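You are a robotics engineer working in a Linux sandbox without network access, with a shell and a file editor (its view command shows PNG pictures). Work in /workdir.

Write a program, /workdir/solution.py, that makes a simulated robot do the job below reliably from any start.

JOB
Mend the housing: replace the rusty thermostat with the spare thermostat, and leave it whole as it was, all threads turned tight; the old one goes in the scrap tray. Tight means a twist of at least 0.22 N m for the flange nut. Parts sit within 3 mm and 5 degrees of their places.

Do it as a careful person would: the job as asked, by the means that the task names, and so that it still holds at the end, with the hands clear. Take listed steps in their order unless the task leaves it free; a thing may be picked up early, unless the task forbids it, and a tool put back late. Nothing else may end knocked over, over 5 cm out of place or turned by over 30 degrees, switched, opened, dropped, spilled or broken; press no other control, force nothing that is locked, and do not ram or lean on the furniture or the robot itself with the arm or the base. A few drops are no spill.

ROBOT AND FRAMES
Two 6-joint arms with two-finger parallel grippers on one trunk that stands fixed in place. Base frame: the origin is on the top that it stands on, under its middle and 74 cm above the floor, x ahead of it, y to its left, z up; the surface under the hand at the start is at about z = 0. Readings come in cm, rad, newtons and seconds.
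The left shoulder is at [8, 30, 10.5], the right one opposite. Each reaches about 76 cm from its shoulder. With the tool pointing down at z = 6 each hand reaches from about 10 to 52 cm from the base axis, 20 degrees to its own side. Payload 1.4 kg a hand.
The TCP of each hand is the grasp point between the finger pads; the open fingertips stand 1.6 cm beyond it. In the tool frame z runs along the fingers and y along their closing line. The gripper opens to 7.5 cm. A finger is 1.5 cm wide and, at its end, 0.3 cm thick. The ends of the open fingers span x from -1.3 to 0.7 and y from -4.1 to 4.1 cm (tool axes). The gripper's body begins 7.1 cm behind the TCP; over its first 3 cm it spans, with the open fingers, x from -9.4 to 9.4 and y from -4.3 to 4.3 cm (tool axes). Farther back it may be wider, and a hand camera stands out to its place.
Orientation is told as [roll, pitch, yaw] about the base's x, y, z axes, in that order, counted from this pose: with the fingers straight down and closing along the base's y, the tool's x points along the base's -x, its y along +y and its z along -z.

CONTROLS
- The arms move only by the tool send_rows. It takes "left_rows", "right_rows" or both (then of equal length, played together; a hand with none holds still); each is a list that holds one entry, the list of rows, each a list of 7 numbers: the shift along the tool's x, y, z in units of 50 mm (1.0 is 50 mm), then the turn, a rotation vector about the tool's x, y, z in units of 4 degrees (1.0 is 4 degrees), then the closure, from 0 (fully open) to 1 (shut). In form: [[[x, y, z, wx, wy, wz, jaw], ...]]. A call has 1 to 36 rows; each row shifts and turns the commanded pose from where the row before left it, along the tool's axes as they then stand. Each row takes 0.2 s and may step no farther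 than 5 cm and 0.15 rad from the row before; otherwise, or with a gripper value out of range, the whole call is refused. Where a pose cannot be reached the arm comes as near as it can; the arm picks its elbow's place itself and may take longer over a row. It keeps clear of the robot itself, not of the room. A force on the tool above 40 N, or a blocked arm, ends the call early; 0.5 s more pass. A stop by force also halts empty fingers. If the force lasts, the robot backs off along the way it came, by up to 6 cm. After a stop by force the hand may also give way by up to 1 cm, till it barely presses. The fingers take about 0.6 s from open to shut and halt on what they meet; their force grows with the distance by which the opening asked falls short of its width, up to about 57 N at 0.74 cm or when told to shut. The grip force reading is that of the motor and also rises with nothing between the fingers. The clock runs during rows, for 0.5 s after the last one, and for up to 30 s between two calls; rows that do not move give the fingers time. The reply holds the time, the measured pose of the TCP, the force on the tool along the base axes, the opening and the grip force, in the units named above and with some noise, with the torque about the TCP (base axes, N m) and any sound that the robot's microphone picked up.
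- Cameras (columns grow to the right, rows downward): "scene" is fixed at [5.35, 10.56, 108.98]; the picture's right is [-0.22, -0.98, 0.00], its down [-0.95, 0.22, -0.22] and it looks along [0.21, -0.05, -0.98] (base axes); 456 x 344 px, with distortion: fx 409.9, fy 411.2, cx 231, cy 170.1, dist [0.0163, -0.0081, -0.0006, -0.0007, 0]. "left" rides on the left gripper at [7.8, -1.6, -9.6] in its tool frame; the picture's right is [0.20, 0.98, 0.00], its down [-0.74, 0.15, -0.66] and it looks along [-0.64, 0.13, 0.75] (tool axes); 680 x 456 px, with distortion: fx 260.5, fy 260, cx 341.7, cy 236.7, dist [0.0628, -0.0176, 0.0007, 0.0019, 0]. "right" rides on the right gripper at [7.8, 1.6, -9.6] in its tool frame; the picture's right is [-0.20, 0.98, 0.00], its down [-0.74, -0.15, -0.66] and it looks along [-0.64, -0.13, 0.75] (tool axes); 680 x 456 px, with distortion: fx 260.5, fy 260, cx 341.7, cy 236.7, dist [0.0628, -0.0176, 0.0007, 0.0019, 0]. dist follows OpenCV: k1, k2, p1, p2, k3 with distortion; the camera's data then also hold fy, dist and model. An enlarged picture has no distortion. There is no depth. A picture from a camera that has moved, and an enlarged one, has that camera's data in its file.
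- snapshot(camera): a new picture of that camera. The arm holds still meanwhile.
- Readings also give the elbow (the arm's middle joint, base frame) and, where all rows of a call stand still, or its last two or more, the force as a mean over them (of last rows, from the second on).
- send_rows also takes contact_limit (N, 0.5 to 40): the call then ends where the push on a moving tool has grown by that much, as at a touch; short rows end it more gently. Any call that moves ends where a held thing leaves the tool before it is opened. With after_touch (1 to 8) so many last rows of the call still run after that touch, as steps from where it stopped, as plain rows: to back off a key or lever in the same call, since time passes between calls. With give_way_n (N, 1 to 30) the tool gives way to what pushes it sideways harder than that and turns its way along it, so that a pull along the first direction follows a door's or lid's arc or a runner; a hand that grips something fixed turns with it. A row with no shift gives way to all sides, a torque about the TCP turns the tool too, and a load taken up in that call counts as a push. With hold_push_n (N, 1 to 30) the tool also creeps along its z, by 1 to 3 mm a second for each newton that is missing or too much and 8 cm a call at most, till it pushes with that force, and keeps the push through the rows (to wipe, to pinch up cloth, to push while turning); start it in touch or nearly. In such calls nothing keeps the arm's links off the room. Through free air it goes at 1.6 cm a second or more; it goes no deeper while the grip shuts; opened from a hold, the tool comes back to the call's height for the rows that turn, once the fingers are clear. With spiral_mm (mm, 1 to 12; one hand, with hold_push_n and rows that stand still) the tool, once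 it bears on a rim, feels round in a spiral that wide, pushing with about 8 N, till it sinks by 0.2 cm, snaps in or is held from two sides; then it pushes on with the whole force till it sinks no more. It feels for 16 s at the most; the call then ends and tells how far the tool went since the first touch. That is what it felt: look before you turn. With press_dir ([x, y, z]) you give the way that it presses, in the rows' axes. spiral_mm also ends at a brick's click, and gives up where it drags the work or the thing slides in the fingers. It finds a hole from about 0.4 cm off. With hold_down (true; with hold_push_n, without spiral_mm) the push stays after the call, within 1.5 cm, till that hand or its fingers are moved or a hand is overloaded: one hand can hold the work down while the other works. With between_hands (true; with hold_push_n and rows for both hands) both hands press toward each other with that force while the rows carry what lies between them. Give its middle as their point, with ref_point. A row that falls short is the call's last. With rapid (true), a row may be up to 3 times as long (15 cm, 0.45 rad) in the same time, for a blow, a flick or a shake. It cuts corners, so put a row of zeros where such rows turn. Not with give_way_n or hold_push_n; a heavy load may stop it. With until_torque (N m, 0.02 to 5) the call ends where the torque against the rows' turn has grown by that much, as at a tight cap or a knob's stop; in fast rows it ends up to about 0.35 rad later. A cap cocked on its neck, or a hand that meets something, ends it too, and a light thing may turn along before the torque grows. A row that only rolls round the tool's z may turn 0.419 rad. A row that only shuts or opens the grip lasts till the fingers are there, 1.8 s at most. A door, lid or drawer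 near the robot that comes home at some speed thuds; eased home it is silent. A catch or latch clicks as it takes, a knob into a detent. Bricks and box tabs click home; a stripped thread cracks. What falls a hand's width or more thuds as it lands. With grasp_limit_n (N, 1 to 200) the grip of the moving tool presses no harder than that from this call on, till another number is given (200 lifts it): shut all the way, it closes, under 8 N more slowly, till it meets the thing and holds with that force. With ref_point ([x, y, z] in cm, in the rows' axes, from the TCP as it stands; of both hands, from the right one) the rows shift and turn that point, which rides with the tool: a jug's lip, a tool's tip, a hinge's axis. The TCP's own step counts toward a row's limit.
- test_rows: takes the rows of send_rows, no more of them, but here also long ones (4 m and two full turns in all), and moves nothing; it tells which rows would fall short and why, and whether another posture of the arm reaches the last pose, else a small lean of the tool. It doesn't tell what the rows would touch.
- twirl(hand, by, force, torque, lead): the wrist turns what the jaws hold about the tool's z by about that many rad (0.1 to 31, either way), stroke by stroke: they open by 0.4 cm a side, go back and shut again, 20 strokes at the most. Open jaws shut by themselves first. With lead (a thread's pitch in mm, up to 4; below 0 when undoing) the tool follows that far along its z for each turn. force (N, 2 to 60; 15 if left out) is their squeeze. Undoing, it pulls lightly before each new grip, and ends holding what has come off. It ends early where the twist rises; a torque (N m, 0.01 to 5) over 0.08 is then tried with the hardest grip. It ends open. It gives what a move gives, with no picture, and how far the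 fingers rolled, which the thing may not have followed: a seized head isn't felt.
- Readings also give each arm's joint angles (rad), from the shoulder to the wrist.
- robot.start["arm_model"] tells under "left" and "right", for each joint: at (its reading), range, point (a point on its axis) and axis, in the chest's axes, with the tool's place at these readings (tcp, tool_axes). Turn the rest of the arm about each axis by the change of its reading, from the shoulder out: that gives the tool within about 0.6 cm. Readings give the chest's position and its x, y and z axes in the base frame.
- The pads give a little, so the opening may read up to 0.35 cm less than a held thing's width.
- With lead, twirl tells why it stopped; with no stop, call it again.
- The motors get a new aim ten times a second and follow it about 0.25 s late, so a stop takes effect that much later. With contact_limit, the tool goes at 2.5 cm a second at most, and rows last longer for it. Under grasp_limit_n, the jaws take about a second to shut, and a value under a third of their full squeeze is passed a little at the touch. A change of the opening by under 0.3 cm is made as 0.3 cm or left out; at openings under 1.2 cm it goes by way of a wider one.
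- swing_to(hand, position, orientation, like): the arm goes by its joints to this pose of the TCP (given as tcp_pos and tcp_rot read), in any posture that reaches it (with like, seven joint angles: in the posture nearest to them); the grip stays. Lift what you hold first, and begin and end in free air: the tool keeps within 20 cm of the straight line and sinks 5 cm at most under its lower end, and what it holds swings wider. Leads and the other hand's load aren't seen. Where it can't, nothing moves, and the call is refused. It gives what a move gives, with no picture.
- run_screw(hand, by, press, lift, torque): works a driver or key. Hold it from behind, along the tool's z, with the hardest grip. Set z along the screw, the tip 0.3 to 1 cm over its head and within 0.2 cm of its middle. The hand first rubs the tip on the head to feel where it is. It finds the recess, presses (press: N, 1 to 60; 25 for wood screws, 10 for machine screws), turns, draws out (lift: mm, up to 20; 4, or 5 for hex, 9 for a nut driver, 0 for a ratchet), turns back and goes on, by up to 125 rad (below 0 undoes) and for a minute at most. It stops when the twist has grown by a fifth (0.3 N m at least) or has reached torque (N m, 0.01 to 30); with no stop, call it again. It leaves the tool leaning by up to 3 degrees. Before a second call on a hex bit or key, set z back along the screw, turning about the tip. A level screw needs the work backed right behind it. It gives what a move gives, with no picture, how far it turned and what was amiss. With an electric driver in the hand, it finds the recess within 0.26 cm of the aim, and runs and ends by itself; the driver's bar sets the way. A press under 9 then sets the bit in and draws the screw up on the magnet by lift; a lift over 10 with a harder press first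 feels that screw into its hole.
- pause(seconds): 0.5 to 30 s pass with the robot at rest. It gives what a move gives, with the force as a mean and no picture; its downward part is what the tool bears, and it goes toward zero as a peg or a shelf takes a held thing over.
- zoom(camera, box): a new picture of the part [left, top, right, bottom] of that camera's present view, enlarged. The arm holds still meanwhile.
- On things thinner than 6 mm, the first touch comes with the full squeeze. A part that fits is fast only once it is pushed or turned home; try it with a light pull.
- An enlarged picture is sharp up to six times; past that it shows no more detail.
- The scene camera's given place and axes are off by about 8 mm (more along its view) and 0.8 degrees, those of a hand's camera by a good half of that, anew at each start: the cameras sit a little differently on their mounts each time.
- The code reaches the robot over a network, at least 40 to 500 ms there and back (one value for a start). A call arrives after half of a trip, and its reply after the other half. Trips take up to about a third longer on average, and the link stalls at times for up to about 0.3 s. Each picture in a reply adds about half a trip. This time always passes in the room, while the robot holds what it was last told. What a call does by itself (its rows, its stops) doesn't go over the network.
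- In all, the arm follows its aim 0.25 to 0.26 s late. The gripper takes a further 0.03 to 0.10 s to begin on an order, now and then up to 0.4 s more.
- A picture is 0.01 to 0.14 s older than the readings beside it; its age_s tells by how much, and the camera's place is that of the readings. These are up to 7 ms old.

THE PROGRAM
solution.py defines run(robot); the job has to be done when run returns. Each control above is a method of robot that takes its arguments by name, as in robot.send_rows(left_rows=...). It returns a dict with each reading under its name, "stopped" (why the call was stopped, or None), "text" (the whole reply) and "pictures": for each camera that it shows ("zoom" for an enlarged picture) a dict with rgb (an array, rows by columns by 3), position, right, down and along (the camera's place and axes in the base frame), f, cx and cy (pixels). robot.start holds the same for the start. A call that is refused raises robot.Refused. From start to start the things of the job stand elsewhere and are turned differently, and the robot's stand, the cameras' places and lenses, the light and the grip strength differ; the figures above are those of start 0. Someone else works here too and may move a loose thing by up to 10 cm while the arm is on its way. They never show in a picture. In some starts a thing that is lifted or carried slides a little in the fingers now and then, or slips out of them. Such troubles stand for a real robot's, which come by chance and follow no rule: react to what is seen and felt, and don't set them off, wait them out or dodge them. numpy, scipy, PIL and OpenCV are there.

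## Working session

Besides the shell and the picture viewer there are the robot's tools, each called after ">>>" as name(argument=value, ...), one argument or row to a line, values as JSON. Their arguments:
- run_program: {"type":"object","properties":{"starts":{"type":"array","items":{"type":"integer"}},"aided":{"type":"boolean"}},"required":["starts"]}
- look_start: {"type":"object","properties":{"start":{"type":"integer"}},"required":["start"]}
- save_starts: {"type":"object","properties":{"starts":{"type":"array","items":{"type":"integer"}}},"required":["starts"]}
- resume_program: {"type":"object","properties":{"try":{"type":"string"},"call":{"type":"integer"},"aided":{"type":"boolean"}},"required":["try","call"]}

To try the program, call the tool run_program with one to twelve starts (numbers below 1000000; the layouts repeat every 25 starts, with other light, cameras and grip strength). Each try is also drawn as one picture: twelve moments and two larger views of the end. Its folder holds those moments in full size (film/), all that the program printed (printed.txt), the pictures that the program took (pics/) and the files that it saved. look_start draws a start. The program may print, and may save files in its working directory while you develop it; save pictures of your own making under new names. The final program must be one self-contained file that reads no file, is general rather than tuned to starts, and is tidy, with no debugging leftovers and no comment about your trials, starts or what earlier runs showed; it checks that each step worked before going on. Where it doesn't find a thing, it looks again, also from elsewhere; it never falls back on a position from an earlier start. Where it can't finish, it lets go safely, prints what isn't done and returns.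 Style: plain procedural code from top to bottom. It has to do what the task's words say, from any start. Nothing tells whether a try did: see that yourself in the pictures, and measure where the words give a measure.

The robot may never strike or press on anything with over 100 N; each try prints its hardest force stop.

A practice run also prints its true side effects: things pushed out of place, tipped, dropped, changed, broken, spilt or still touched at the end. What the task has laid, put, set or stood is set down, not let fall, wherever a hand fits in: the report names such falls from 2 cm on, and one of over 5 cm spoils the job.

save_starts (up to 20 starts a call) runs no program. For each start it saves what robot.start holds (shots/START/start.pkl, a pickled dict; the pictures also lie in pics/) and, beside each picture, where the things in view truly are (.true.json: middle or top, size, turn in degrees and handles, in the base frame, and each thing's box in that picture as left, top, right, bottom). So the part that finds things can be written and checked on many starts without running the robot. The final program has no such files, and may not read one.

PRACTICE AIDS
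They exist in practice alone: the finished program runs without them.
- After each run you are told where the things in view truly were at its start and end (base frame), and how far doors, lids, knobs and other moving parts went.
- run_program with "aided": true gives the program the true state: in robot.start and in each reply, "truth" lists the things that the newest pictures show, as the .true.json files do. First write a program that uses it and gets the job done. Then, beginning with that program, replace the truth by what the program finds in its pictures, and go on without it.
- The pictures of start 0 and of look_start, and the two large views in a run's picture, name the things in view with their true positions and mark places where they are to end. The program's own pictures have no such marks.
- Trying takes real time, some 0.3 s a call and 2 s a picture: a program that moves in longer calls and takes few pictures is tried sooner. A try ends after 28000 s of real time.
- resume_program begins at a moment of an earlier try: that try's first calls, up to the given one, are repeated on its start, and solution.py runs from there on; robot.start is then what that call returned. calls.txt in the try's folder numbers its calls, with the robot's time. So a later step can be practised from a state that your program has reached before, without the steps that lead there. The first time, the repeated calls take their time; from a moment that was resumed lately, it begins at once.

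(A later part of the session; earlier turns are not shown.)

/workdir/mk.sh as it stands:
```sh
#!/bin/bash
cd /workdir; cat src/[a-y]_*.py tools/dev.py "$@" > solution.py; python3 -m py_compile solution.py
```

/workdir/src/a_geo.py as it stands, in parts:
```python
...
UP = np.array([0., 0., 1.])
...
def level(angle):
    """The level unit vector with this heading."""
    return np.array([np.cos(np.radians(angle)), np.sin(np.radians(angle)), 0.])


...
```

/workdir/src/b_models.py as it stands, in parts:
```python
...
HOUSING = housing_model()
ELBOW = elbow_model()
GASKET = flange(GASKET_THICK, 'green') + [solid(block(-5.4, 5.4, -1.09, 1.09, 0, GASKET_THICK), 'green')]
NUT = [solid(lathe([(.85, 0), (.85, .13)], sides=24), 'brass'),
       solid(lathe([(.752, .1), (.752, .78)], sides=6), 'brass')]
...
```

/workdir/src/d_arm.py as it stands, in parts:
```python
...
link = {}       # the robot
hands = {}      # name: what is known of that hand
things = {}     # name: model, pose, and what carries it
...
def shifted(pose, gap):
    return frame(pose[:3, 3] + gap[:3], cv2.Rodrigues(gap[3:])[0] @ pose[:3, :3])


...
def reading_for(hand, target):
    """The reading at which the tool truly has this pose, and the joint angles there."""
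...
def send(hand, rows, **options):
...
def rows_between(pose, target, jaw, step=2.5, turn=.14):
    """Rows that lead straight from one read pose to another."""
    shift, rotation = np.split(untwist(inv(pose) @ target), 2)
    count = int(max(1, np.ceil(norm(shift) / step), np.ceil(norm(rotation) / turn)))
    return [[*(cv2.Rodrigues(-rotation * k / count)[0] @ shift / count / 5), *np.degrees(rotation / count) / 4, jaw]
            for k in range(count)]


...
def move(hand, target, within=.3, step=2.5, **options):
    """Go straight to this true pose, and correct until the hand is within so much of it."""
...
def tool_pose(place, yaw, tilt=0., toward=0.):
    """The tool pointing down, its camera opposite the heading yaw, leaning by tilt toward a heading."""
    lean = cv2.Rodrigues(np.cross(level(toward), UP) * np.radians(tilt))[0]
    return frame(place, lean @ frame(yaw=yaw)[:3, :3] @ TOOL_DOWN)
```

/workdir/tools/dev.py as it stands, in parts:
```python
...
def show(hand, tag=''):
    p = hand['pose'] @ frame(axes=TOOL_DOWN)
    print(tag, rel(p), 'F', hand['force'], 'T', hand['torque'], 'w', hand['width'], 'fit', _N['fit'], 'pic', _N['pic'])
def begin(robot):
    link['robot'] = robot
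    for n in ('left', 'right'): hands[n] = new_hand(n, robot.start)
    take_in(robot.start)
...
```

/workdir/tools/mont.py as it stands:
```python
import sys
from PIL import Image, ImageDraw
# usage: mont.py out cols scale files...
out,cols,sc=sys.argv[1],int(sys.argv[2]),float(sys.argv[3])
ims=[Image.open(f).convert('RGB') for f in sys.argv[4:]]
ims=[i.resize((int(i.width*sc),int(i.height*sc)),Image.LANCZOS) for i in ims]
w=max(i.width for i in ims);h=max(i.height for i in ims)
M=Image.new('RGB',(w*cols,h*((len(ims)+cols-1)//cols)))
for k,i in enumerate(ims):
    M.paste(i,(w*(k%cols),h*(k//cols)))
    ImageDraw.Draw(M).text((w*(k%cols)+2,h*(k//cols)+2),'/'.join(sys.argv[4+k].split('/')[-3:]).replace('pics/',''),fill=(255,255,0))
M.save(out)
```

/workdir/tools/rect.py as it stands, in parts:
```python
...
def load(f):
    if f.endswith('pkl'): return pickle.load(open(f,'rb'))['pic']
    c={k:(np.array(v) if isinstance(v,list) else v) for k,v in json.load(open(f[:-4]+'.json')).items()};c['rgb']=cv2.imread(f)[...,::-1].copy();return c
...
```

```bash
cd /workdir; cut -c1-150 runs/011_start0/printed.txt | head -70
```

```text
cal 0.8101698883538625
0.833719816327526
 [-10.14  -6.88  16.75] yaw 27.5 tilt 0.0 F [4.  0.7 2.5] T [ 0.01  0.1  -0.03] w 1.5 fit 2 pic 4
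0.7563370447361872
 [ 0.05 -4.28 13.58] yaw -60.2 tilt 0.0 F [0.9 1.4 1.7] T [-0.02  0.03 -0.01] w 2.2 fit 3 pic 5
 [-0.03 -4.3   9.65] yaw -60.3 tilt 0.0 F [3.6 1.3 0.2] T [-0.01  0.03 -0.02] w 2.2 fit 4 pic 6
 [ 0.04 -4.24  9.8 ] yaw -60.1 tilt 0.0 F [-5.9 -3.1 -2.6] T [ 0.02 -0.09  0.01] w 2.2 fit 5 pic 7
nut [ 0.02 -4.28  7.84] yaw 0.1 tilt 0.1 0.8726514442596821
grip [ 0.   -4.26  9.75] yaw -59.7 tilt 0.2 F [-1.   0.  -0.5] T [-0.03 -0.11 -0.04] w 1.2 fit 6 pic 8
turned 0 None [ 0.01 -4.45  9.76] yaw -25.5 tilt 0.1 F [-0.9 -0.6  0.2] T [ 0.03 -0.04 -0.07] w 1.2 fit 6 pic 8
open [-0.11 -4.45  9.73] yaw -25.4 tilt 0.0 F [ 0.3 -1.5  0. ] T [ 0.05  0.   -0.07] w 2.2 fit 7 pic 9
nut [-0.01 -4.29  7.85] yaw -25.4 tilt 0.2 0.806086416607398
back [-0.12 -3.99  9.6 ] yaw -84.4 tilt 0.0 F [3.7 1.3 1.6] T [-0.04  0.01  0.02] w 2.2 fit 9 pic 11
grip [-0.05 -4.36  9.68] yaw -85.2 tilt 0.2 F [ 1.5 -0.1  0.7] T [-0.09  0.1  -0.06] w 1.3 fit 9 pic 11
turned 1 None [-0.   -4.41  9.73] yaw -26.2 tilt 0.6 F [-0.4 -0.9 -1. ] T [ 0.    0.02 -0.06] w 1.2 fit 9 pic 11
open [-0.11 -4.49  9.75] yaw -26.1 tilt 0.0 F [-1.1 -1.1 -0.5] T [ 0.05  0.01 -0.02] w 2.2 fit 10 pic 12
nut [-0.03 -4.29  7.88] yaw -26.4 tilt 0.3 0.7908975616673983
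back [ 0.09 -4.52  9.73] yaw -85.8 tilt 0.0 F [3.1 0.2 1.8] T [-0.04  0.06  0.06] w 2.2 fit 12 pic 14
grip [ 0.05 -4.34  9.77] yaw -84.8 tilt 0.4 F [-1.  -2.1 -0.2] T [ 0.11 -0.1   0.01] w 1.2 fit 12 pic 14
turned 2 None [-0.05 -4.38  9.79] yaw -25.4 tilt 0.5 F [-4.3 -2.  -0.3] T [ 0.06 -0.01 -0.08] w 1.2 fit 12 pic 14
open [-0.2  -4.44  9.8 ] yaw -25.3 tilt 0.0 F [-0.6 -0.1  0.1] T [-0.02  0.03 -0.01] w 2.2 fit 13 pic 15
nut [-0.04 -4.28  7.91] yaw -25.6 tilt 0.3 0.7921331377868485
back [ 0.13 -4.1   9.67] yaw -84.9 tilt 0.0 F [ 3.8  0.9 -0.7] T [ 0.04 -0.09  0.05] w 2.2 fit 15 pic 17
grip [-0.04 -4.32  9.84] yaw -84.7 tilt 0.1 F [2.  0.  0.8] T [-0.12  0.06  0.01] w 1.2 fit 15 pic 17
turned 3 None [-0.05 -4.41  9.87] yaw -25.6 tilt 0.7 F [ 0.  -0.8  0.6] T [ 0.08 -0.03 -0.06] w 1.2 fit 15 pic 17
open [-0.22 -4.4   9.85] yaw -25.5 tilt 0.0 F [-0.5 -0.3  0.3] T [ 0.1  -0.02 -0.06] w 2.17 fit 16 pic 18
nut [-0.08 -4.28  7.93] yaw -25.5 tilt 0.3 0.8326878538228772
back [-0.03 -4.3   9.7 ] yaw -85.0 tilt 0.0 F [-2.1  0.4 -1. ] T [ 0.03 -0.07 -0.02] w 2.2 fit 18 pic 20
turned 4 None [-0.02 -4.38  9.8 ] yaw -25.6 tilt 0.3 F [-0.7  0.4  0.9] T [-0.07  0.09 -0.05] w 1.2 fit 18 pic 20
turned 5 None [-0.08 -4.38  9.74] yaw -26.2 tilt 0.5 F [-1.7 -0.7 -1.4] T [-0.01  0.05 -0.07] w 1.2 fit 18 pic 20
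turned 6 None [-0.02 -4.42  9.74] yaw -26.0 tilt 0.7 F [-1.6 -0.4 -0.8] T [-0.09  0.05 -0.04] w 1.2 fit 18 pic 20
open [-0.12 -4.44  9.86] yaw -25.9 tilt 0.0 F [-0.9 -0.9 -0.9] T [ 0.01  0.03 -0.05] w 2.2 fit 19 pic 21
nut [-0.09 -4.28  8.  ] yaw -26.0 tilt 0.4 0.8531579114254919
turned 7 None [-0.05 -4.35  9.82] yaw -26.1 tilt 0.5 F [-2.2  0.3  0.5] T [-0.14 -0.04 -0.03] w 1.2 fit 20 pic 22
turned 8 None [-0.11 -4.27  9.83] yaw -25.6 tilt 0.1 F [-1.1 -0.6 -1. ] T [ 0.04  0.   -0.04] w 1.2 fit 20 pic 22
turned 9 None [-0.15 -4.27  9.88] yaw -26.2 tilt 0.6 F [-1.4  0.1 -0.4] T [ 0.02  0.   -0.02] w 1.2 fit 20 pic 22
open [-0.13 -4.41  9.9 ] yaw -25.6 tilt 0.0 F [-1.6 -0.7 -1.4] T [ 0.05 -0.03 -0.02] w 2.2 fit 21 pic 23
nut [-0.09 -4.27  8.06] yaw -26.1 tilt 0.3 0.8542588058491543
turned 10 None [-0.06 -4.39  9.93] yaw -26.1 tilt 0.7 F [-1.3 -0.7 -0.3] T [ 0.02 -0.02 -0.04] w 1.2 fit 22 pic 24
turned 11 None [-0.01 -4.41  9.99] yaw -26.2 tilt 0.4 F [-0.8 -0.3 -0.2] T [ 0.06  0.04 -0.08] w 1.2 fit 22 pic 24
turned 12 None [-0.07 -4.33  9.89] yaw -25.9 tilt 0.6 F [-1.4 -0.6  0.1] T [ 0.   -0.07  0.  ] w 1.2 fit 22 pic 24
open [-0.17 -4.42  9.91] yaw -25.7 tilt 0.0 F [-1.4  0.2 -1.3] T [-0.04 -0.03 -0.03] w 2.2 fit 23 pic 25
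nut [-0.09 -4.27  8.12] yaw -25.9 tilt 0.3 0.8591259583683891
turned 13 None [-0.07 -4.37  9.98] yaw -25.9 tilt 0.6 F [-1.   1.   0.9] T [ 0.01  0.11 -0.05] w 1.2 fit 24 pic 26
turned 14 None [-0.06 -4.35  9.98] yaw -25.9 tilt 0.8 F [-1.2 -0.8  0.2] T [-0.07  0.09 -0.04] w 1.2 fit 24 pic 26
turned 15 None [-0.05 -4.33  9.98] yaw -25.3 tilt 0.5 F [-0.9 -0.5 -0.2] T [ 0.09 -0.03 -0.06] w 1.2 fit 24 pic 26
open [-0.13 -4.39  9.99] yaw -25.0 tilt 0.0 F [-1.2 -1.  -0.6] T [ 0.06  0.04 -0.01] w 2.2 fit 25 pic 27
nut [-0.09 -4.27  8.19] yaw -25.2 tilt 0.3 0.8461439685819854
turned 16 None [-0.1  -4.37 10.1 ] yaw -26.0 tilt 0.6 F [-1.8 -0.4  0.3] T [ 0.04 -0.01 -0.07] w 1.2 fit 26 pic 28
turned 17 None [-0.09 -4.33 10.07] yaw -25.9 tilt 0.6 F [-0.8 -1.6  1.6] T [ 0.03  0.   -0.02] w 1.2 fit 26 pic 28
turned 18 None [-0.19 -4.39 10.13] yaw -26.4 tilt 1.2 F [-1.3 -0.6  0.2] T [-0.05 -0.07 -0.03] w 1.2 fit 26 pic 28
open [-0.27 -4.35 10.13] yaw -25.6 tilt 1.2 F [ 0.  -0.1 -0.4] T [ 0.05  0.03 -0.03] w 2.2 fit 27 pic 29
nut [-0.09 -4.27  8.25] yaw -26.0 tilt 0.3 0.8198537882320945
turned 19 None [-0.11 -4.23 10.11] yaw -25.6 tilt 0.5 F [-2.3 -0.7 -0.3] T [ 0.11 -0.05 -0.01] w 1.2 fit 28 pic 30
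turned 20 None [-0.08 -4.39 10.12] yaw -26.1 tilt 1.0 F [-2.   0.1  0.4] T [ 0.04 -0.02 -0.04] w 1.2 fit 28 pic 30
turned 21 None [ 0.03 -4.34 10.18] yaw -25.9 tilt 0.5 F [-1.1 -1.5  0.3] T [ 0.09 -0.01 -0.07] w 1.2 fit 28 pic 30
open [ 0.04 -4.4  10.13] yaw -26.0 tilt 0.0 F [-0.9 -0.3 -0.7] T [ 0.05  0.02 -0.04] w 2.2 fit 29 pic 31
nut [-0.09 -4.27  8.31] yaw -25.9 tilt 0.3 0.8583223301102028
turned 22 None [-0.08 -4.27 10.14] yaw -25.8 tilt 0.1 F [-1.6 -0.9  0.3] T [ 0.13 -0.06 -0.04] w 1.2 fit 30 pic 32
open [-0.2  -4.36 10.14] yaw -25.8 tilt 0.0 F [-0.4 -0.6 -0.5] T [ 0.02  0.04 -0.04] w 2.2 fit 31 pic 33
nut [-0.1  -4.27  8.34] yaw -26.0 tilt 0.3 0.8452068987293476
turned 23 None [-0.2  -4.34 10.25] yaw -26.7 tilt 0.5 F [-1.7 -0.3 -0.3] T [ 0.04  0.   -0.07] w 1.2 fit 32 pic 34
open [-0.28 -4.33 10.26] yaw -26.5 tilt 0.0 F [-0.6  0.4 -0.3] T [ 0.06  0.01 -0.04] w 2.2 fit 33 pic 35
nut [-0.09 -4.27  8.36] yaw -26.5 tilt 0.3 0.8369561376389358
turned 24 None [-0.06 -4.31 10.27] yaw -25.7 tilt 0.4 F [-1.8 -1.  -0.1] T [-0.01 -0.1  -0.02] w 1.2 fit 34 pic 36
open [-0.1  -4.4  10.23] yaw -25.5 tilt 0.0 F [-0.3 -0.2 -0.1] T [-0.01  0.02 -0.02] w 2.2 fit 35 pic 37
nut [-0.09 -4.27  8.38] yaw -25.9 tilt 0.3 0.8450687390766962
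turned 25 None [-0.04 -4.36 10.17] yaw -25.7 tilt 0.4 F [-1.3 -0.3 -0.6] T [ 0.01 -0.04 -0.05] w 1.2 fit 36 pic 38
open [-0.09 -4.37 10.21] yaw -25.7 tilt 0.0 F [-0.6  0.2 -1. ] T [-0.04 -0.02  0.01] w 2.2 fit 37 pic 39
nut [-0.1  -4.27  8.39] yaw -25.8 tilt 0.3 0.8409728905956083
```

```bash
cd /workdir; grep -E "^(nut|turned)" runs/011_start0/printed.txt | cut -c1-120 | sed -n '38,88p'; python3 tools/mont.py v/a.png 4 .55 runs/011_start0/f0{59,65,69,73,75,77,79,81,83,84,85,86}.jpg
```

```text
turned 24 None [-0.06 -4.31 10.27] yaw -25.7 tilt 0.4 F [-1.8 -1.  -0.1] T [-0.01 -0.1  -0.02] w 1.2 fit 34 pic 36
nut [-0.09 -4.27  8.38] yaw -25.9 tilt 0.3 0.8450687390766962
turned 25 None [-0.04 -4.36 10.17] yaw -25.7 tilt 0.4 F [-1.3 -0.3 -0.6] T [ 0.01 -0.04 -0.05] w 1.2 fit 36 pic 38
nut [-0.1  -4.27  8.39] yaw -25.8 tilt 0.3 0.8409728905956083
turned 26 None [-0.08 -4.34 10.26] yaw -25.8 tilt 0.6 F [-2.4 -0.7  0.7] T [ 0.   -0.04  0.02] w 1.2 fit 38 pic 40
nut [-0.1  -4.27  8.42] yaw -25.9 tilt 0.3 0.8474895399708297
turned 27 None [-0.12 -4.3  10.23] yaw -25.8 tilt 0.5 F [-1.4 -0.1  0.6] T [ 0.01  0.01 -0.06] w 1.2 fit 40 pic 42
nut [-0.1  -4.27  8.44] yaw -25.7 tilt 0.3 0.8479190105809031
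turned 28 None [-0.14 -4.39 10.29] yaw -26.2 tilt 1.1 F [-2.   0.1 -0.3] T [-0.06  0.05 -0.05] w 1.2 fit 42 pic 44
nut [-0.1  -4.27  8.46] yaw -26.3 tilt 0.3 0.8479775583778406
turned 29 None [-0.11 -4.27 10.34] yaw -25.3 tilt 0.0 F [-1.   0.1  0. ] T [ 0.06  0.06 -0.04] w 1.2 fit 44 pic 46
nut [-0.1  -4.26  8.49] yaw -25.4 tilt 0.2 0.8470360909091418
turned 30 None [-0.12 -4.4  10.38] yaw -26.1 tilt 0.7 F [-3.6 -1.1 -0.2] T [ 0.   -0.03 -0.09] w 1.2 fit 46 pic 48
nut [-0.11 -4.27  8.51] yaw -25.9 tilt 0.3 0.8366009334977283
turned 31 None [-0.04 -4.38 10.41] yaw -26.0 tilt 0.9 F [-1.5 -1.   0.1] T [ 0.    0.   -0.06] w 1.2 fit 48 pic 50
nut [-0.1  -4.27  8.53] yaw -26.1 tilt 0.3 0.8514279428006775
turned 32 None [ 0.01 -4.31 10.33] yaw -25.7 tilt 0.2 F [-1.7 -1.3  1.2] T [ 0.1  -0.03 -0.06] w 1.2 fit 50 pic 52
nut [-0.09 -4.27  8.55] yaw -25.8 tilt 0.3 0.8578063473981247
turned 33 None [-0.1  -4.32 10.49] yaw -25.8 tilt 0.5 F [-2.8  0.9  0.7] T [ 0.05 -0.02 -0.05] w 1.2 fit 52 pic 54
nut [-0.1  -4.27  8.57] yaw -25.9 tilt 0.3 0.8578301712477887
turned 34 None [-0.12 -4.38 10.35] yaw -26.0 tilt 0.6 F [0.2 0.6 0.7] T [-0.02  0.   -0.04] w 1.2 fit 54 pic 56
nut [-0.1  -4.27  8.59] yaw -26.1 tilt 0.3 0.8371083201838841
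turned 35 None [ 0.   -4.37 10.45] yaw -26.0 tilt 0.5 F [-1.7 -1.3  0.1] T [ 0.05 -0.09 -0.03] w 1.2 fit 56 pic 58
nut [-0.1  -4.27  8.61] yaw -26.1 tilt 0.2 0.8452433074107508
turned 36 None [ 0.02 -4.29 10.61] yaw -25.4 tilt 0.5 F [ 0.7 -0.6 -0.3] T [0.03 0.01 0.  ] w 1.2 fit 58 pic 60
nut [-0.09 -4.29  8.63] yaw -25.4 tilt 0.2 0.8593195250008804
turned 37 None [-0.09 -4.37 10.59] yaw -25.6 tilt 0.6 F [-1.2 -1.1  0. ] T [ 0.04  0.03 -0.01] w 1.2 fit 60 pic 62
nut [-0.09 -4.3   8.63] yaw -25.7 tilt 0.3 0.856567353324882
turned 38 None [ 0.03 -4.32 10.57] yaw -25.3 tilt 0.4 F [-1.4 -1.5  1. ] T [0.01 0.09 0.06] w 1.2 fit 62 pic 64
nut [-0.08 -4.29  8.63] yaw -25.4 tilt 0.3 0.8537844850232242
turned 39 None [-0.09 -4.39 10.55] yaw -25.6 tilt 0.9 F [-0.7 -0.2 -0.3] T [ 0.03  0.02 -0.04] w 1.2 fit 64 pic 66
nut [-0.08 -4.3   8.63] yaw -25.5 tilt 0.2 0.8670464374253637
turned 40 None [-0.11 -4.3  10.52] yaw -25.6 tilt 0.6 F [-0.5 -0.2 -0.2] T [ 0.01  0.02 -0.02] w 1.2 fit 66 pic 68
nut [-0.08 -4.29  8.63] yaw -25.7 tilt 0.3 0.8424543722605815
turned 41 None [-0.04 -4.25 10.79] yaw -26.0 tilt 0.1 F [-1.4 -1.   0.3] T [ 0.03 -0.03  0.02] w 1.2 fit 68 pic 70
nut [-0.1  -4.26  8.61] yaw -31.7 tilt 0.2 0.7992380971242087
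turned 42 None [-0.19 -4.25 10.53] yaw -25.7 tilt 0.3 F [-1.3 -1.   0.1] T [-0.03  0.05  0.02] w 1.2 fit 70 pic 72
nut [-0.1  -4.23  8.62] yaw -25.3 tilt 0.3 0.8393663974165141
turned 43 None [-0.87 -4.25 10.66] yaw -7.3 tilt 2.4 F [-1.3 -1.4 -0.8] T [ 0.06 -0.03 -0.01] w 1.2 fit 72 pic 74
nut [-0.12 -4.27  8.64] yaw -3.0 tilt 0.2 0.8627050671468126
turned 44 None [ 7.23 -6.09 10.76] yaw -31.5 tilt 16.5 F [-1.9 -0.6  0.7] T [ 0.02  0.07 -0.01] w 0.0 fit 74 pic 76
nut [-0.08 -4.27  8.58] yaw -25.7 tilt 0.4 0.7339416307174133
turned 45 None [-7.95 -2.67 11.34] yaw -20.7 tilt 17.8 F [-0.8  0.7 -0.7] T [-0.04 -0.05 -0.03] w 0.0 fit 76 pic 78
nut [-0.06 -4.26  8.62] yaw -27.0 tilt 0.2 0.7800385725196197
turned 46 None [ 7.31 -5.6  11.  ] yaw -31.2 tilt 15.9 F [-1.7 -1.4 -0.6] T [ 0.01  0.01 -0.07] w 0.0 fit 78 pic 80
nut [-0.12 -4.27  8.63] yaw -17.7 tilt 0.4 0.5245416291930347
turned 47 None [-7.15 -5.14 10.73] yaw -22.3 tilt 17.1 F [2.3 0.3 1.7] T [-0.04 -0.1  -0.01] w 0.0 fit 80 pic 82
nut [-0.12 -4.27  8.63] yaw -17.7 tilt 0.4 0.0
turned 48 None [ 6.99 -3.67 12.36] yaw -30.4 tilt 16.2 F [3.3 2.2 1.9] T [-0.03  0.09 -0.03] w 0.0 fit 82 pic 84
nut [-0.08 -4.3   8.63] yaw -25.0 tilt 0.2 0.8884472928744386
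turned 49 None [-0.78 -4.28 10.84] yaw -25.2 tilt 1.3 F [ 3.3 -1.7 11.9] T [ 0.14 -0.14 -0.07] w 0.0 fit 84 pic 86
```

View /workdir/v/a.png

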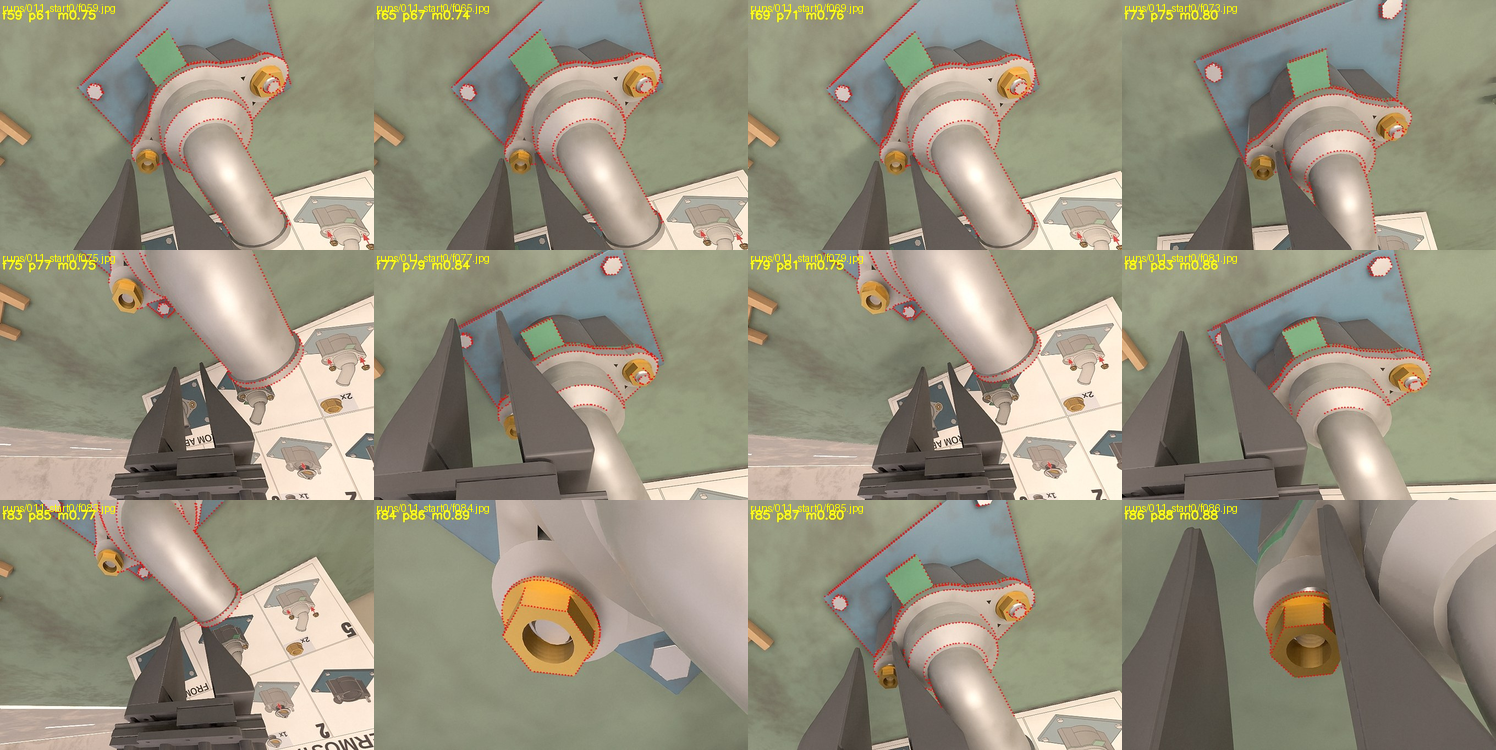

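```bash
cd /workdir && python3 - <<'E'
L=[l.split() for l in open('runs/011_start0/calls.txt')]
t0=0;s='';k=0
for l in L:
    t=float(l[1]); 
    if l[3]=='zoom': s+=' Z%s'%l[0] if not s.endswith('Z') else ''
    else: s+=' %.1f'%(t-t0)
    t0=t
i=s.index(' Z2');print(s[-1500:])
E
grep -E "^(open)" runs/011_start0/printed.txt | cut -c1-120 | sed -n '24,36p'
```

```text
3 Z114 2.6 0.9 1.3 2.7 1.2 2.3 0.9 1.3 2.7 1.2 2.3 0.9 0.9 1.2 2.7 1.3 Z131 Z132 2.6 0.9 1.2 2.7 1.3 2.3 0.8 1.3 2.7 1.3 2.4 0.9 1.3 2.7 1.3 Z148 Z149 2.7 0.9 0.8 0.9 1.3 2.7 1.2 2.3 0.9 0.9 1.3 2.7 1.0 2.3 0.9 1.2 2.7 1.3 Z168 Z169 2.6 0.9 0.9 1.2 2.7 1.1 Z176 Z177 2.6 0.9 1.2 2.7 1.3 Z183 Z184 2.6 0.8 1.3 2.7 1.2 Z190 Z191 2.6 0.9 1.2 2.7 1.3 Z197 Z198 2.7 0.8 1.3 2.7 1.2 Z204 Z205 2.7 0.9 1.0 1.2 2.7 1.3 Z212 Z213 2.6 0.9 0.9 1.2 2.7 1.3 Z220 Z221 2.5 0.9 0.9 0.9 1.2 2.7 1.3 Z229 Z230 2.7 0.9 1.3 2.8 1.3 Z236 Z237 2.6 0.9 0.9 1.3 2.7 1.2 Z244 Z245 2.5 0.9 0.9 1.3 2.7 1.2 Z252 Z253 2.6 0.9 1.2 2.7 1.1 Z259 Z260 2.7 0.8 1.3 2.7 1.3 Z266 Z267 2.6 0.9 1.2 2.7 1.3 Z273 Z274 2.6 0.9 1.3 2.7 1.2 Z280 Z281 2.6 0.9 1.3 2.6 1.3 Z287 Z288 2.5 0.9 1.3 2.7 1.2 Z294 Z295 2.6 0.9 1.3 2.6 1.1 Z301 Z302 2.8 0.9 0.8 1.3 2.7 1.3 Z309 Z310 2.6 0.9 1.3 2.7 1.2 Z316 Z317 2.5 0.9 1.3 2.7 1.2 Z323 Z324 2.7 1.1 1.3 2.7 1.2 Z330 Z331 2.6 1.3 0.9 0.9 0.9 0.9 0.9 1.3 2.7 1.2 Z342 Z343 2.7 1.6 1.0 0.9 0.9 0.9 0.8 1.3 2.7 1.3 Z354 Z355 2.5 1.5 0.9 0.9 0.8 0.9 0.9 1.2 2.7 1.3 Z366 Z367 2.6 1.3 0.9 0.9 0.8 0.9 0.9 1.2 2.7 1.3 Z378 Z379 2.5 1.6 0.9 1.0 0.8 1.1 0.9 1.3 2.7 1.2 Z390 Z391 2.5 1.3 0.9 0.8 1.1 0.9 0.9 1.2 2.7 1.3 Z402 Z403 2.6 1.1 0.8 1.0 0.9 0.8 0.9 1.3 2.7 1.6 Z414 Z415 2.7 1.3 0.9 0.8 0.9 1.3 2.6 1.3 Z424 Z425 2.7 0.9 1.2 2.7 1.3 Z431 Z432 2.9 0.9 1.3 2.7 1.2 Z438 Z439 2.7 0.9 1.2 2.7 1.3 Z445 Z446 2.7 0.9 1.3 2.7 1.2 Z452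 Z453 2.7 0.9 1.3 2.7 1.2 Z459 Z460 2.6 0.9 0.9 1.2 2.7 1.5 Z467 Z468
open [ 0.04 -4.34 10.54] yaw -25.9 tilt 0.0 F [-1.8 -1.2 -1. ] T [ 0.04 -0.02  0.  ] w 2.2 fit 57 pic 59
open [ 0.   -4.34 10.62] yaw -25.5 tilt 0.0 F [-0.6 -0.5 -0.4] T [0.03 0.04 0.06] w 2.2 fit 59 pic 61
open [-0.08 -4.39 10.54] yaw -25.6 tilt 0.0 F [-0.5  0.4 -0.7] T [-0.01  0.01 -0.03] w 2.2 fit 61 pic 63
open [ 0.01 -4.34 10.53] yaw -25.3 tilt 0.0 F [ 0.3  0.  -0.2] T [ 0.07 -0.02  0.01] w 2.2 fit 63 pic 65
open [-0.01 -4.35 10.49] yaw -25.6 tilt 0.0 F [-0.9 -1.5 -0.5] T [ 0.07 -0.01 -0.01] w 2.2 fit 65 pic 67
open [-0.12 -4.31 10.54] yaw -25.5 tilt 0.0 F [-1.9 -1.3  0.1] T [ 0.03  0.01 -0.05] w 2.2 fit 67 pic 69
open [-0.09 -4.27 10.78] yaw -25.8 tilt 0.0 F [ 0.6 -0.1  1. ] T [ 0.02  0.04 -0.03] w 2.2 fit 69 pic 71
open [-0.25 -4.29 10.52] yaw -25.5 tilt 0.0 F [-1.9 -0.6  0.1] T [ 0.   -0.02 -0.04] w 2.2 fit 71 pic 73
open [-0.81 -4.25 10.64] yaw -7.0 tilt 2.5 F [ 0.5 -0.7  0.5] T [-0.01  0.03 -0.03] w 2.2 fit 73 pic 75
open [ 7.07 -6.18 10.72] yaw -31.6 tilt 16.2 F [-1.2 -0.8  0. ] T [0.04 0.06 0.01] w 2.2 fit 75 pic 77
open [-7.65 -2.57 11.21] yaw -20.3 tilt 16.9 F [-0.3 -0.2  0.2] T [ 0.   -0.05 -0.01] w 2.2 fit 77 pic 79
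open [ 7.   -5.89 10.98] yaw -31.6 tilt 15.2 F [ 0.   0.5 -0.3] T [ 0.   -0.03 -0.02] w 2.2 fit 79 pic 81
open [-7.56 -5.06 10.53] yaw -22.2 tilt 18.0 F [1.9 0.2 0.1] T [-0.02 -0.01  0.04] w 2.2 fit 81 pic 83
```

```bash
cd /workdir && python3 - <<'E'
import pickle,sys
for f in('src/a_geo.py','src/b_models.py','src/c_fit.py','src/d_arm.py','src/e_see.py'):exec(open(f).read())
np.set_printoptions(precision=3,suppress=True,linewidth=170)
for k in (67,69,71,73,75):
    d=pickle.load(open('runs/011_start0/p%03d.pkl'%(k+1),'rb'));h=d['hands']['right'];N=np.array([34,-15.3,0])
    print(k,h['q'],np.degrees(h['error'][:7]),h['error'][7:19])
    for y in np.linspace(-25,-85,9):
        r,q=reading_for(h,tool_pose(N+10.48*UP,y))
        if y==-85 or q[0]>5 or k==71:print('   ',y,r[:3,3],q)
E
```

```text
67 [0.395 0.276 1.59  1.266 1.56  0.722] [-0.006 -0.378  1.328 -0.68  -0.47   6.582 -0.139] [-0.202  0.103 -0.069  0.002 -0.008  0.     0.152 -0.728  0.411 -0.006  0.003 -0.   ]
    -85.0 [ 33.484 -14.458  10.527] [0.374 0.118 1.781 1.231 1.566 1.738]
69 [0.401 0.271 1.593 1.265 1.567 0.726] [-0.004 -0.369  1.321 -0.681 -0.473  6.593 -0.14 ] [-0.202  0.102 -0.074  0.002 -0.009  0.     0.152 -0.735  0.407 -0.006  0.003 -0.   ]
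    -85.0 [ 33.505 -14.443  10.533] [0.374 0.118 1.781 1.229 1.566 1.738]
71 [0.401 0.274 1.582 1.274 1.565 0.732] [-0.008 -0.375  1.311 -0.664 -0.461  6.577 -0.141] [-0.201  0.103 -0.075  0.002 -0.009  0.     0.148 -0.722  0.399 -0.006  0.003 -0.   ]
    -25.0 [ 33.766 -14.989  10.464] [0.401 0.284 1.581 1.27  1.567 0.718]
    -32.5 [ 33.705 -14.938  10.466] [0.391 0.266 1.604 1.264 1.566 0.839]
    -40.0 [ 33.651 -14.878  10.47 ] [0.383 0.247 1.629 1.258 1.565 0.961]
    -47.5 [ 33.606 -14.811  10.474] [0.376 0.226 1.654 1.252 1.565 1.085]
    -55.0 [ 33.57  -14.737  10.479] [0.371 0.205 1.68  1.246 1.565 1.212]
    -62.5 [ 33.544 -14.658  10.485] [0.368 0.183 1.707 1.241 1.565 1.34 ]
    -70.0 [ 33.528 -14.576  10.492] [0.368 0.161 1.732 1.236 1.565 1.47 ]
    -77.5 [ 33.522 -14.491  10.5  ] [0.37  0.139 1.758 1.231 1.565 1.603]
    -85.0 [ 33.527 -14.405  10.509] [0.375 0.118 1.782 1.227 1.566 1.739]
73 [0.402 0.273 1.594 1.268 1.564 0.728] [-0.009 -0.376  1.313 -0.664 -0.456  6.574 -0.142] [-0.2    0.103 -0.074  0.002 -0.009  0.     0.147 -0.719  0.399 -0.006  0.003 -0.001]
    -85.0 [ 33.512 -14.411  10.517] [0.374 0.118 1.782 1.228 1.565 1.739]
75 [0.448 0.249 1.612 1.234 1.581 0.452] [-0.019 -0.372  1.298 -0.65  -0.432  6.529 -0.14 ] [-0.198  0.101 -0.046  0.003 -0.008  0.     0.138 -0.688  0.414 -0.006  0.002 -0.001]
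    -85.0 [ 33.473 -14.445  10.532] [0.373 0.118 1.781 1.231 1.563 1.739]
```

```bash
cd /workdir && cat >> tools/dev.py <<'E'
def restore(path, models):
    d = _pk.load(open(path, 'rb'))
    for n, h in d['hands'].items(): hands[n] = dict(h); hands[n].setdefault('lens', _pk.load(open('/workdir/shots/0/start.pkl', 'rb'))['pictures'][n])
    for n, t in d['things'].items(): things[n] = dict(t, model=models(n))
def odd(r):
    return [l for l in r['text'].split('\n') if not l.startswith(('left_', 'right_', 'chest', 't:'))]
E
cat > x3.py <<'E'

def arc(hand, centre, yaws, heights, jaw):
    reads=[reading_for(hand, tool_pose(centre+z*UP,y))[0] for y,z in zip(yaws,heights)]
    return [r for a,b in zip(reads,reads[1:]) for r in rows_between(a,b,jaw)]
def run(robot):
    link['robot']=robot
    restore('/workdir/runs/011_start0/p074.pkl',lambda n:dict(housing=HOUSING,gasket=GASKET,elbow=ELBOW,nut=NUT)[n])
    h=hands['right'];N=np.array([34,-15.3,0]);op=1-2.2/7.5
    rows=arc(h,N,np.linspace(-25,-85,9),np.full(9,10.47),op);print(np.array(rows))
    r=send(h,rows);show(h);print(odd(r),r['right_joint angles'])
    for i in range(4):
        r=send(h,[[0,0,0,0,0,0,op]]);show(h);print(odd(r),r['right_joint angles'])
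    for i in range(4):
        r=move(h,tool_pose(N+10.47*UP,-85),100);show(h);print(odd(r),r['right_joint angles'])
E
./mk.sh x3.py
```

```text
(no output)
```

>>> resume_program(
  try="011_start0",
  call=343,
)

```text
start 0: the program ran to its end; ended at 467 s after 9 calls; force stops 1, the hardest at 45 N; side effects: th nut is still touched; picture: runs/012_start0/film.png
truly, at the start (base frame, cm): spare thermostat middle [15.3, -3.8, 2.5], turned 83.0 degrees; green gasket middle [34.0, -11.0, 6.8], turned -90.0 degrees; outlet elbow middle [35.1, -11.0, 10.9], turned -90.0 degrees; flange nut middle [34.0, -6.7, 8.2], turned -90.0 degrees; flange nut middle [34.0, -15.3, 8.2], turned -90.0 degrees; scrap top [26.8, 20.5, 0.4], turned -83.0 degrees; gasket rest middle [26.0, -31.0, 0.6], turned -90.0 degrees; scrap tray middle [26.8, 20.5, 1.1], turned -83.0 degrees; bench spanner middle [41.5, 13.3, 1.4], turned -112.0 degrees; spanner rest middle [41.5, 13.3, 0.6], turned -112.0 degrees; leaflet middle [62.8, -19.5, 13.3], turned -100.0 degrees; thermostat holder middle [29.0, 7.0, 1.7], turned -90.0 degrees
truly, at the end (base frame, cm): spare thermostat middle [15.3, -3.8, 2.5], turned 83.0 degrees; green gasket middle [34.0, -11.0, 6.8], turned -90.0 degrees; outlet elbow middle [35.2, -11.0, 10.9], turned -89.0 degrees; flange nut middle [34.0, -6.7, 8.2], turned -89.0 degrees; flange nut middle [34.0, -15.3, 8.9], turned 5.0 degrees; scrap top [26.8, 20.5, 0.4], turned -83.0 degrees; scrap tray middle [26.8, 20.5, 1.1], turned -83.0 degrees; bench spanner middle [41.5, 13.3, 1.4], turned -112.0 degrees; spanner rest middle [41.5, 13.3, 0.6], turned -112.0 degrees; gasket rest middle [26.0, -31.0, 0.6], turned -90.0 degrees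; thermostat holder middle [29.0, 7.0, 1.7], turned -90.0 degrees; leaflet middle [62.8, -19.5, 13.3], turned -100.0 degrees
 -0.02 -0.01  1.88  0.71]
 [ 0.02  0.01 -0.   -0.02 -0.01  1.88  0.71]
 [ 0.02  0.01 -0.   -0.02 -0.01  1.88  0.71]
 [ 0.02  0.01 -0.   -0.02 -0.01  1.88  0.71]
 [ 0.02  0.01 -0.   -0.02 -0.01  1.88  0.71]]
 [ 7.65 -6.24 10.78] yaw -91.8 tilt 17.1 F [-0.4 -0.7  1. ] T [-0.02 -0.01  0.02] w 2.2 fit 0 pic 0
["right joints allow a turn about the tool's z of: [0.175, -4.014]", 'stops so far: 1, the hardest at 45 N'] [0.337, 0.148, 0.0, 1.756, 0.997, 1.761, 1.789]
 [ 7.65 -6.24 10.78] yaw -91.8 tilt 17.1 F [ 0.8  0.1 -0.2] T [0.02 0.06 0.03] w 2.2 fit 0 pic 0
["right joints allow a turn about the tool's z of: [0.175, -4.014]", 'stops so far: 1, the hardest at 45 N'] [0.337, 0.147, 0.0, 1.756, 0.997, 1.761, 1.789]
 [ 7.65 -6.24 10.78] yaw -91.8 tilt 17.1 F [0.8 0.5 0.3] T [-0.01  0.02 -0.01] w 2.2 fit 0 pic 0
["right joints allow a turn about the tool's z of: [0.175, -4.014]", 'stops so far: 1, the hardest at 45 N'] [0.337, 0.147, 0.0, 1.756, 0.997, 1.761, 1.789]
 [ 7.65 -6.24 10.78] yaw -91.8 tilt 17.1 F [1.2 0.1 0.9] T [0.03 0.01 0.02] w 2.2 fit 0 pic 0
["right joints allow a turn about the tool's z of: [0.175, -4.014]", 'stops so far: 1, the hardest at 45 N'] [0.337, 0.147, 0.0, 1.756, 0.997, 1.761, 1.789]
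 [ 7.65 -6.24 10.78] yaw -91.8 tilt 17.1 F [2.  0.9 0. ] T [-0.02  0.04  0.02] w 2.2 fit 0 pic 0
["right joints allow a turn about the tool's z of: [0.175, -4.014]", 'stops so far: 1, the hardest at 45 N'] [0.337, 0.147, 0.0, 1.756, 0.997, 1.761, 1.789]
 [ 1.91 -4.99 10.51] yaw -87.1 tilt 4.6 F [ 5.7 -1.4  0.2] T [-0.1  -0.01  0.01] w 2.17 fit 0 pic 0
["right joints allow a turn about the tool's z of: [0.175, -4.014]", 'stops so far: 1, the hardest at 45 N'] [0.36, 0.11, 0.0, 1.787, 1.162, 1.611, 1.758]
 [ 1.79 -4.73 10.62] yaw -86.3 tilt 4.1 F [ 3.  -4.5 -3. ] T [ 0.04 -0.13 -0.01] w 2.15 fit 0 pic 0
["right joints allow a turn about the tool's z of: [0.175, -4.014]", 'stops so far: 1, the hardest at 45 N'] [0.363, 0.117, 0.0, 1.775, 1.176, 1.606, 1.749]
 [ 1.72 -4.7  10.62] yaw -86.1 tilt 3.9 F [ 7.4 -4.6 -3.8] T [ 0.   -0.07 -0.01] w 2.12 fit 0 pic 0
["right joints allow a turn about the tool's z of: [0.175, -4.014]", 'stops so far: 1, the hardest at 45 N'] [0.363, 0.117, 0.0, 1.775, 1.178, 1.602, 1.747]
 [ 1.62 -4.57 10.68] yaw -85.5 tilt 3.7 F [10.2 -7.2 -7.8] T [ 0.06 -0.22  0.13] w 2.1 fit 0 pic 0
["right joints allow a turn about the tool's z of: [0.349, -4.014]", 'stops so far: 1, the hardest at 45 N'] [0.367, 0.119, 0.0, 1.772, 1.182, 1.6, 1.738]
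```

```bash
cd /workdir && cat > x3.py <<'E'

def run(robot):
    begin(robot);rng=np.random.default_rng(1);log=[]
    h=hands['left'];aim=h['read'];B=np.array([6,30,0.])
    for k in range(60):
        if k%10==0:
            az=rng.uniform(-25,20);goal=tool_pose(B+level(az)*rng.uniform(20,33)+rng.uniform(9,14)*UP,az+rng.uniform(-70,70))
        elif k%10 in(1,2,3): goal=shifted(aim,rng.normal(size=6)*[1,1,.6,.01,.01,.1])
        elif k%10 in(4,5): goal=shifted(aim,np.array([0,0,(1.5,-1.5)[k%2],0,0,0.]))
        else: goal=shifted(aim,rng.normal(size=6)*[.15,.15,.15,.002,.002,.01])
        r=send(h,rows_between(aim,goal,0));aim=goal;r1=h['read']
        if k%3==0: r=send(h,[[0]*7]*2)
        log.append((aim,r1,h['read'],h['force'],r['t']))
    _pk.dump((log,h),open('log.pkl','wb'))
E
./mk.sh x3.py
```

```text
(no output)
```

>>> run_program(
  starts=[0,1,3],
  aided=true,
)

```text
start 0: the program ran to its end; ended at 85 s after 80 calls; force stops 0; side effects: none; picture: runs/013_start0/film.png
truly, at the start (base frame, cm): spare thermostat middle [15.3, -3.8, 2.5], turned 83.0 degrees; green gasket middle [34.0, -11.0, 6.8], turned -90.0 degrees; outlet elbow middle [35.1, -11.0, 10.9], turned -90.0 degrees; flange nut middle [34.0, -6.7, 8.2], turned -90.0 degrees; flange nut middle [34.0, -15.3, 8.2], turned -90.0 degrees; scrap top [26.8, 20.5, 0.4], turned -83.0 degrees; gasket rest middle [26.0, -31.0, 0.6], turned -90.0 degrees; scrap tray middle [26.8, 20.5, 1.1], turned -83.0 degrees; bench spanner middle [41.5, 13.3, 1.4], turned -112.0 degrees; spanner rest middle [41.5, 13.3, 0.6], turned -112.0 degrees; leaflet middle [62.8, -19.5, 13.3], turned -100.0 degrees; thermostat holder middle [29.0, 7.0, 1.7], turned -90.0 degrees
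truly, at the end (base frame, cm): spare thermostat middle [15.3, -3.8, 2.5], turned 83.0 degrees; green gasket middle [34.0, -11.0, 6.8], turned -90.0 degrees; outlet elbow middle [35.1, -11.0, 10.9], turned -90.0 degrees; flange nut middle [34.0, -6.7, 8.2], turned -90.0 degrees; flange nut middle [34.0, -15.3, 8.2], turned -90.0 degrees; scrap top [26.8, 20.5, 0.4], turned -83.0 degrees; gasket rest middle [26.0, -31.0, 0.6], turned -90.0 degrees; scrap tray middle [26.8, 20.5, 1.1], turned -83.0 degrees; leaflet middle [62.8, -19.5, 13.3], turned -100.0 degrees; spanner rest middle [41.5, 13.3, 0.6], turned -112.0 degrees; bench spanner middle [41.5, 13.3, 1.4], turned -112.0 degrees; thermostat holder middle [29.0, 7.0, 1.7], turned -90.0 degrees

start 1: the program ran to its end; ended at 75 s after 80 calls; force stops 0; side effects: none; picture: runs/013_start1/film.png
truly, at the start (base frame, cm): spare thermostat middle [21.2, -9.1, 2.5], turned -1.0 degrees; green gasket middle [34.0, -11.0, 6.8], turned -90.0 degrees; outlet elbow middle [35.1, -11.0, 10.9], turned -90.0 degrees; flange nut middle [34.0, -15.3, 8.2], turned -90.0 degrees; scrap top [26.3, 20.5, 0.4], turned -112.0 degrees; gasket rest middle [26.0, -31.0, 0.6], turned -90.0 degrees; scrap tray middle [26.3, 20.5, 1.1], turned -112.0 degrees; bench spanner middle [43.7, 11.4, 1.4], turned -112.0 degrees; spanner rest middle [43.7, 11.4, 0.6], turned -112.0 degrees; thermostat holder middle [29.0, 7.0, 1.7], turned -90.0 degrees; leaflet middle [66.6, -16.8, 13.3], turned -98.0 degrees
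truly, at the end (base frame, cm): spare thermostat middle [21.2, -9.1, 2.5], turned -1.0 degrees; green gasket middle [34.0, -11.0, 6.8], turned -90.0 degrees; outlet elbow middle [35.1, -11.0, 10.9], turned -90.0 degrees; flange nut middle [34.0, -15.3, 8.2], turned -90.0 degrees; scrap top [26.3, 20.5, 0.4], turned -112.0 degrees; gasket rest middle [26.0, -31.0, 0.6], turned -90.0 degrees; scrap tray middle [26.3, 20.5, 1.1], turned -112.0 degrees; leaflet middle [66.6, -16.8, 13.3], turned -98.0 degrees; spanner rest middle [43.7, 11.4, 0.6], turned -112.0 degrees; bench spanner middle [43.7, 11.4, 1.4], turned -112.0 degrees; thermostat holder middle [29.0, 7.0, 1.7], turned -90.0 degrees

start 3: the program ran to its end; ended at 89 s after 80 calls; force stops 0; side effects: none; picture: runs/013_start3/film.png
truly, at the start (base frame, cm): spare thermostat middle [14.8, -3.4, 2.5], turned 93.0 degrees; green gasket middle [34.0, -16.0, 6.8], turned -90.0 degrees; outlet elbow middle [35.1, -16.0, 10.9], turned -90.0 degrees; flange nut middle [34.0, -11.7, 8.2], turned -90.0 degrees; flange nut middle [34.0, -20.3, 8.2], turned -90.0 degrees; scrap top [27.6, 22.2, 0.4], turned -72.0 degrees; scrap tray middle [27.6, 22.2, 1.1], turned -72.0 degrees; bench spanner middle [49.9, -5.1, 1.4], turned -74.0 degrees; spanner rest middle [49.9, -5.1, 0.6], turned -74.0 degrees; thermostat holder middle [29.0, 2.0, 1.7], turned -90.0 degrees; leaflet middle [68.6, -8.9, 13.3], turned -87.0 degrees
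truly, at the end (base frame, cm): spare thermostat middle [14.8, -3.4, 2.5], turned 93.0 degrees; green gasket middle [34.0, -16.0, 6.8], turned -90.0 degrees; outlet elbow middle [35.1, -16.0, 10.9], turned -90.0 degrees; flange nut middle [34.0, -11.7, 8.2], turned -90.0 degrees; flange nut middle [34.0, -20.3, 8.2], turned -90.0 degrees; scrap top [27.6, 22.2, 0.4], turned -72.0 degrees; scrap tray middle [27.6, 22.2, 1.1], turned -72.0 degrees; bench spanner middle [49.9, -5.1, 1.4], turned -74.0 degrees; spanner rest middle [49.9, -5.1, 0.6], turned -74.0 degrees; leaflet middle [68.6, -8.9, 13.3], turned -87.0 degrees; thermostat holder middle [29.0, 2.0, 1.7], turned -90.0 degrees
```

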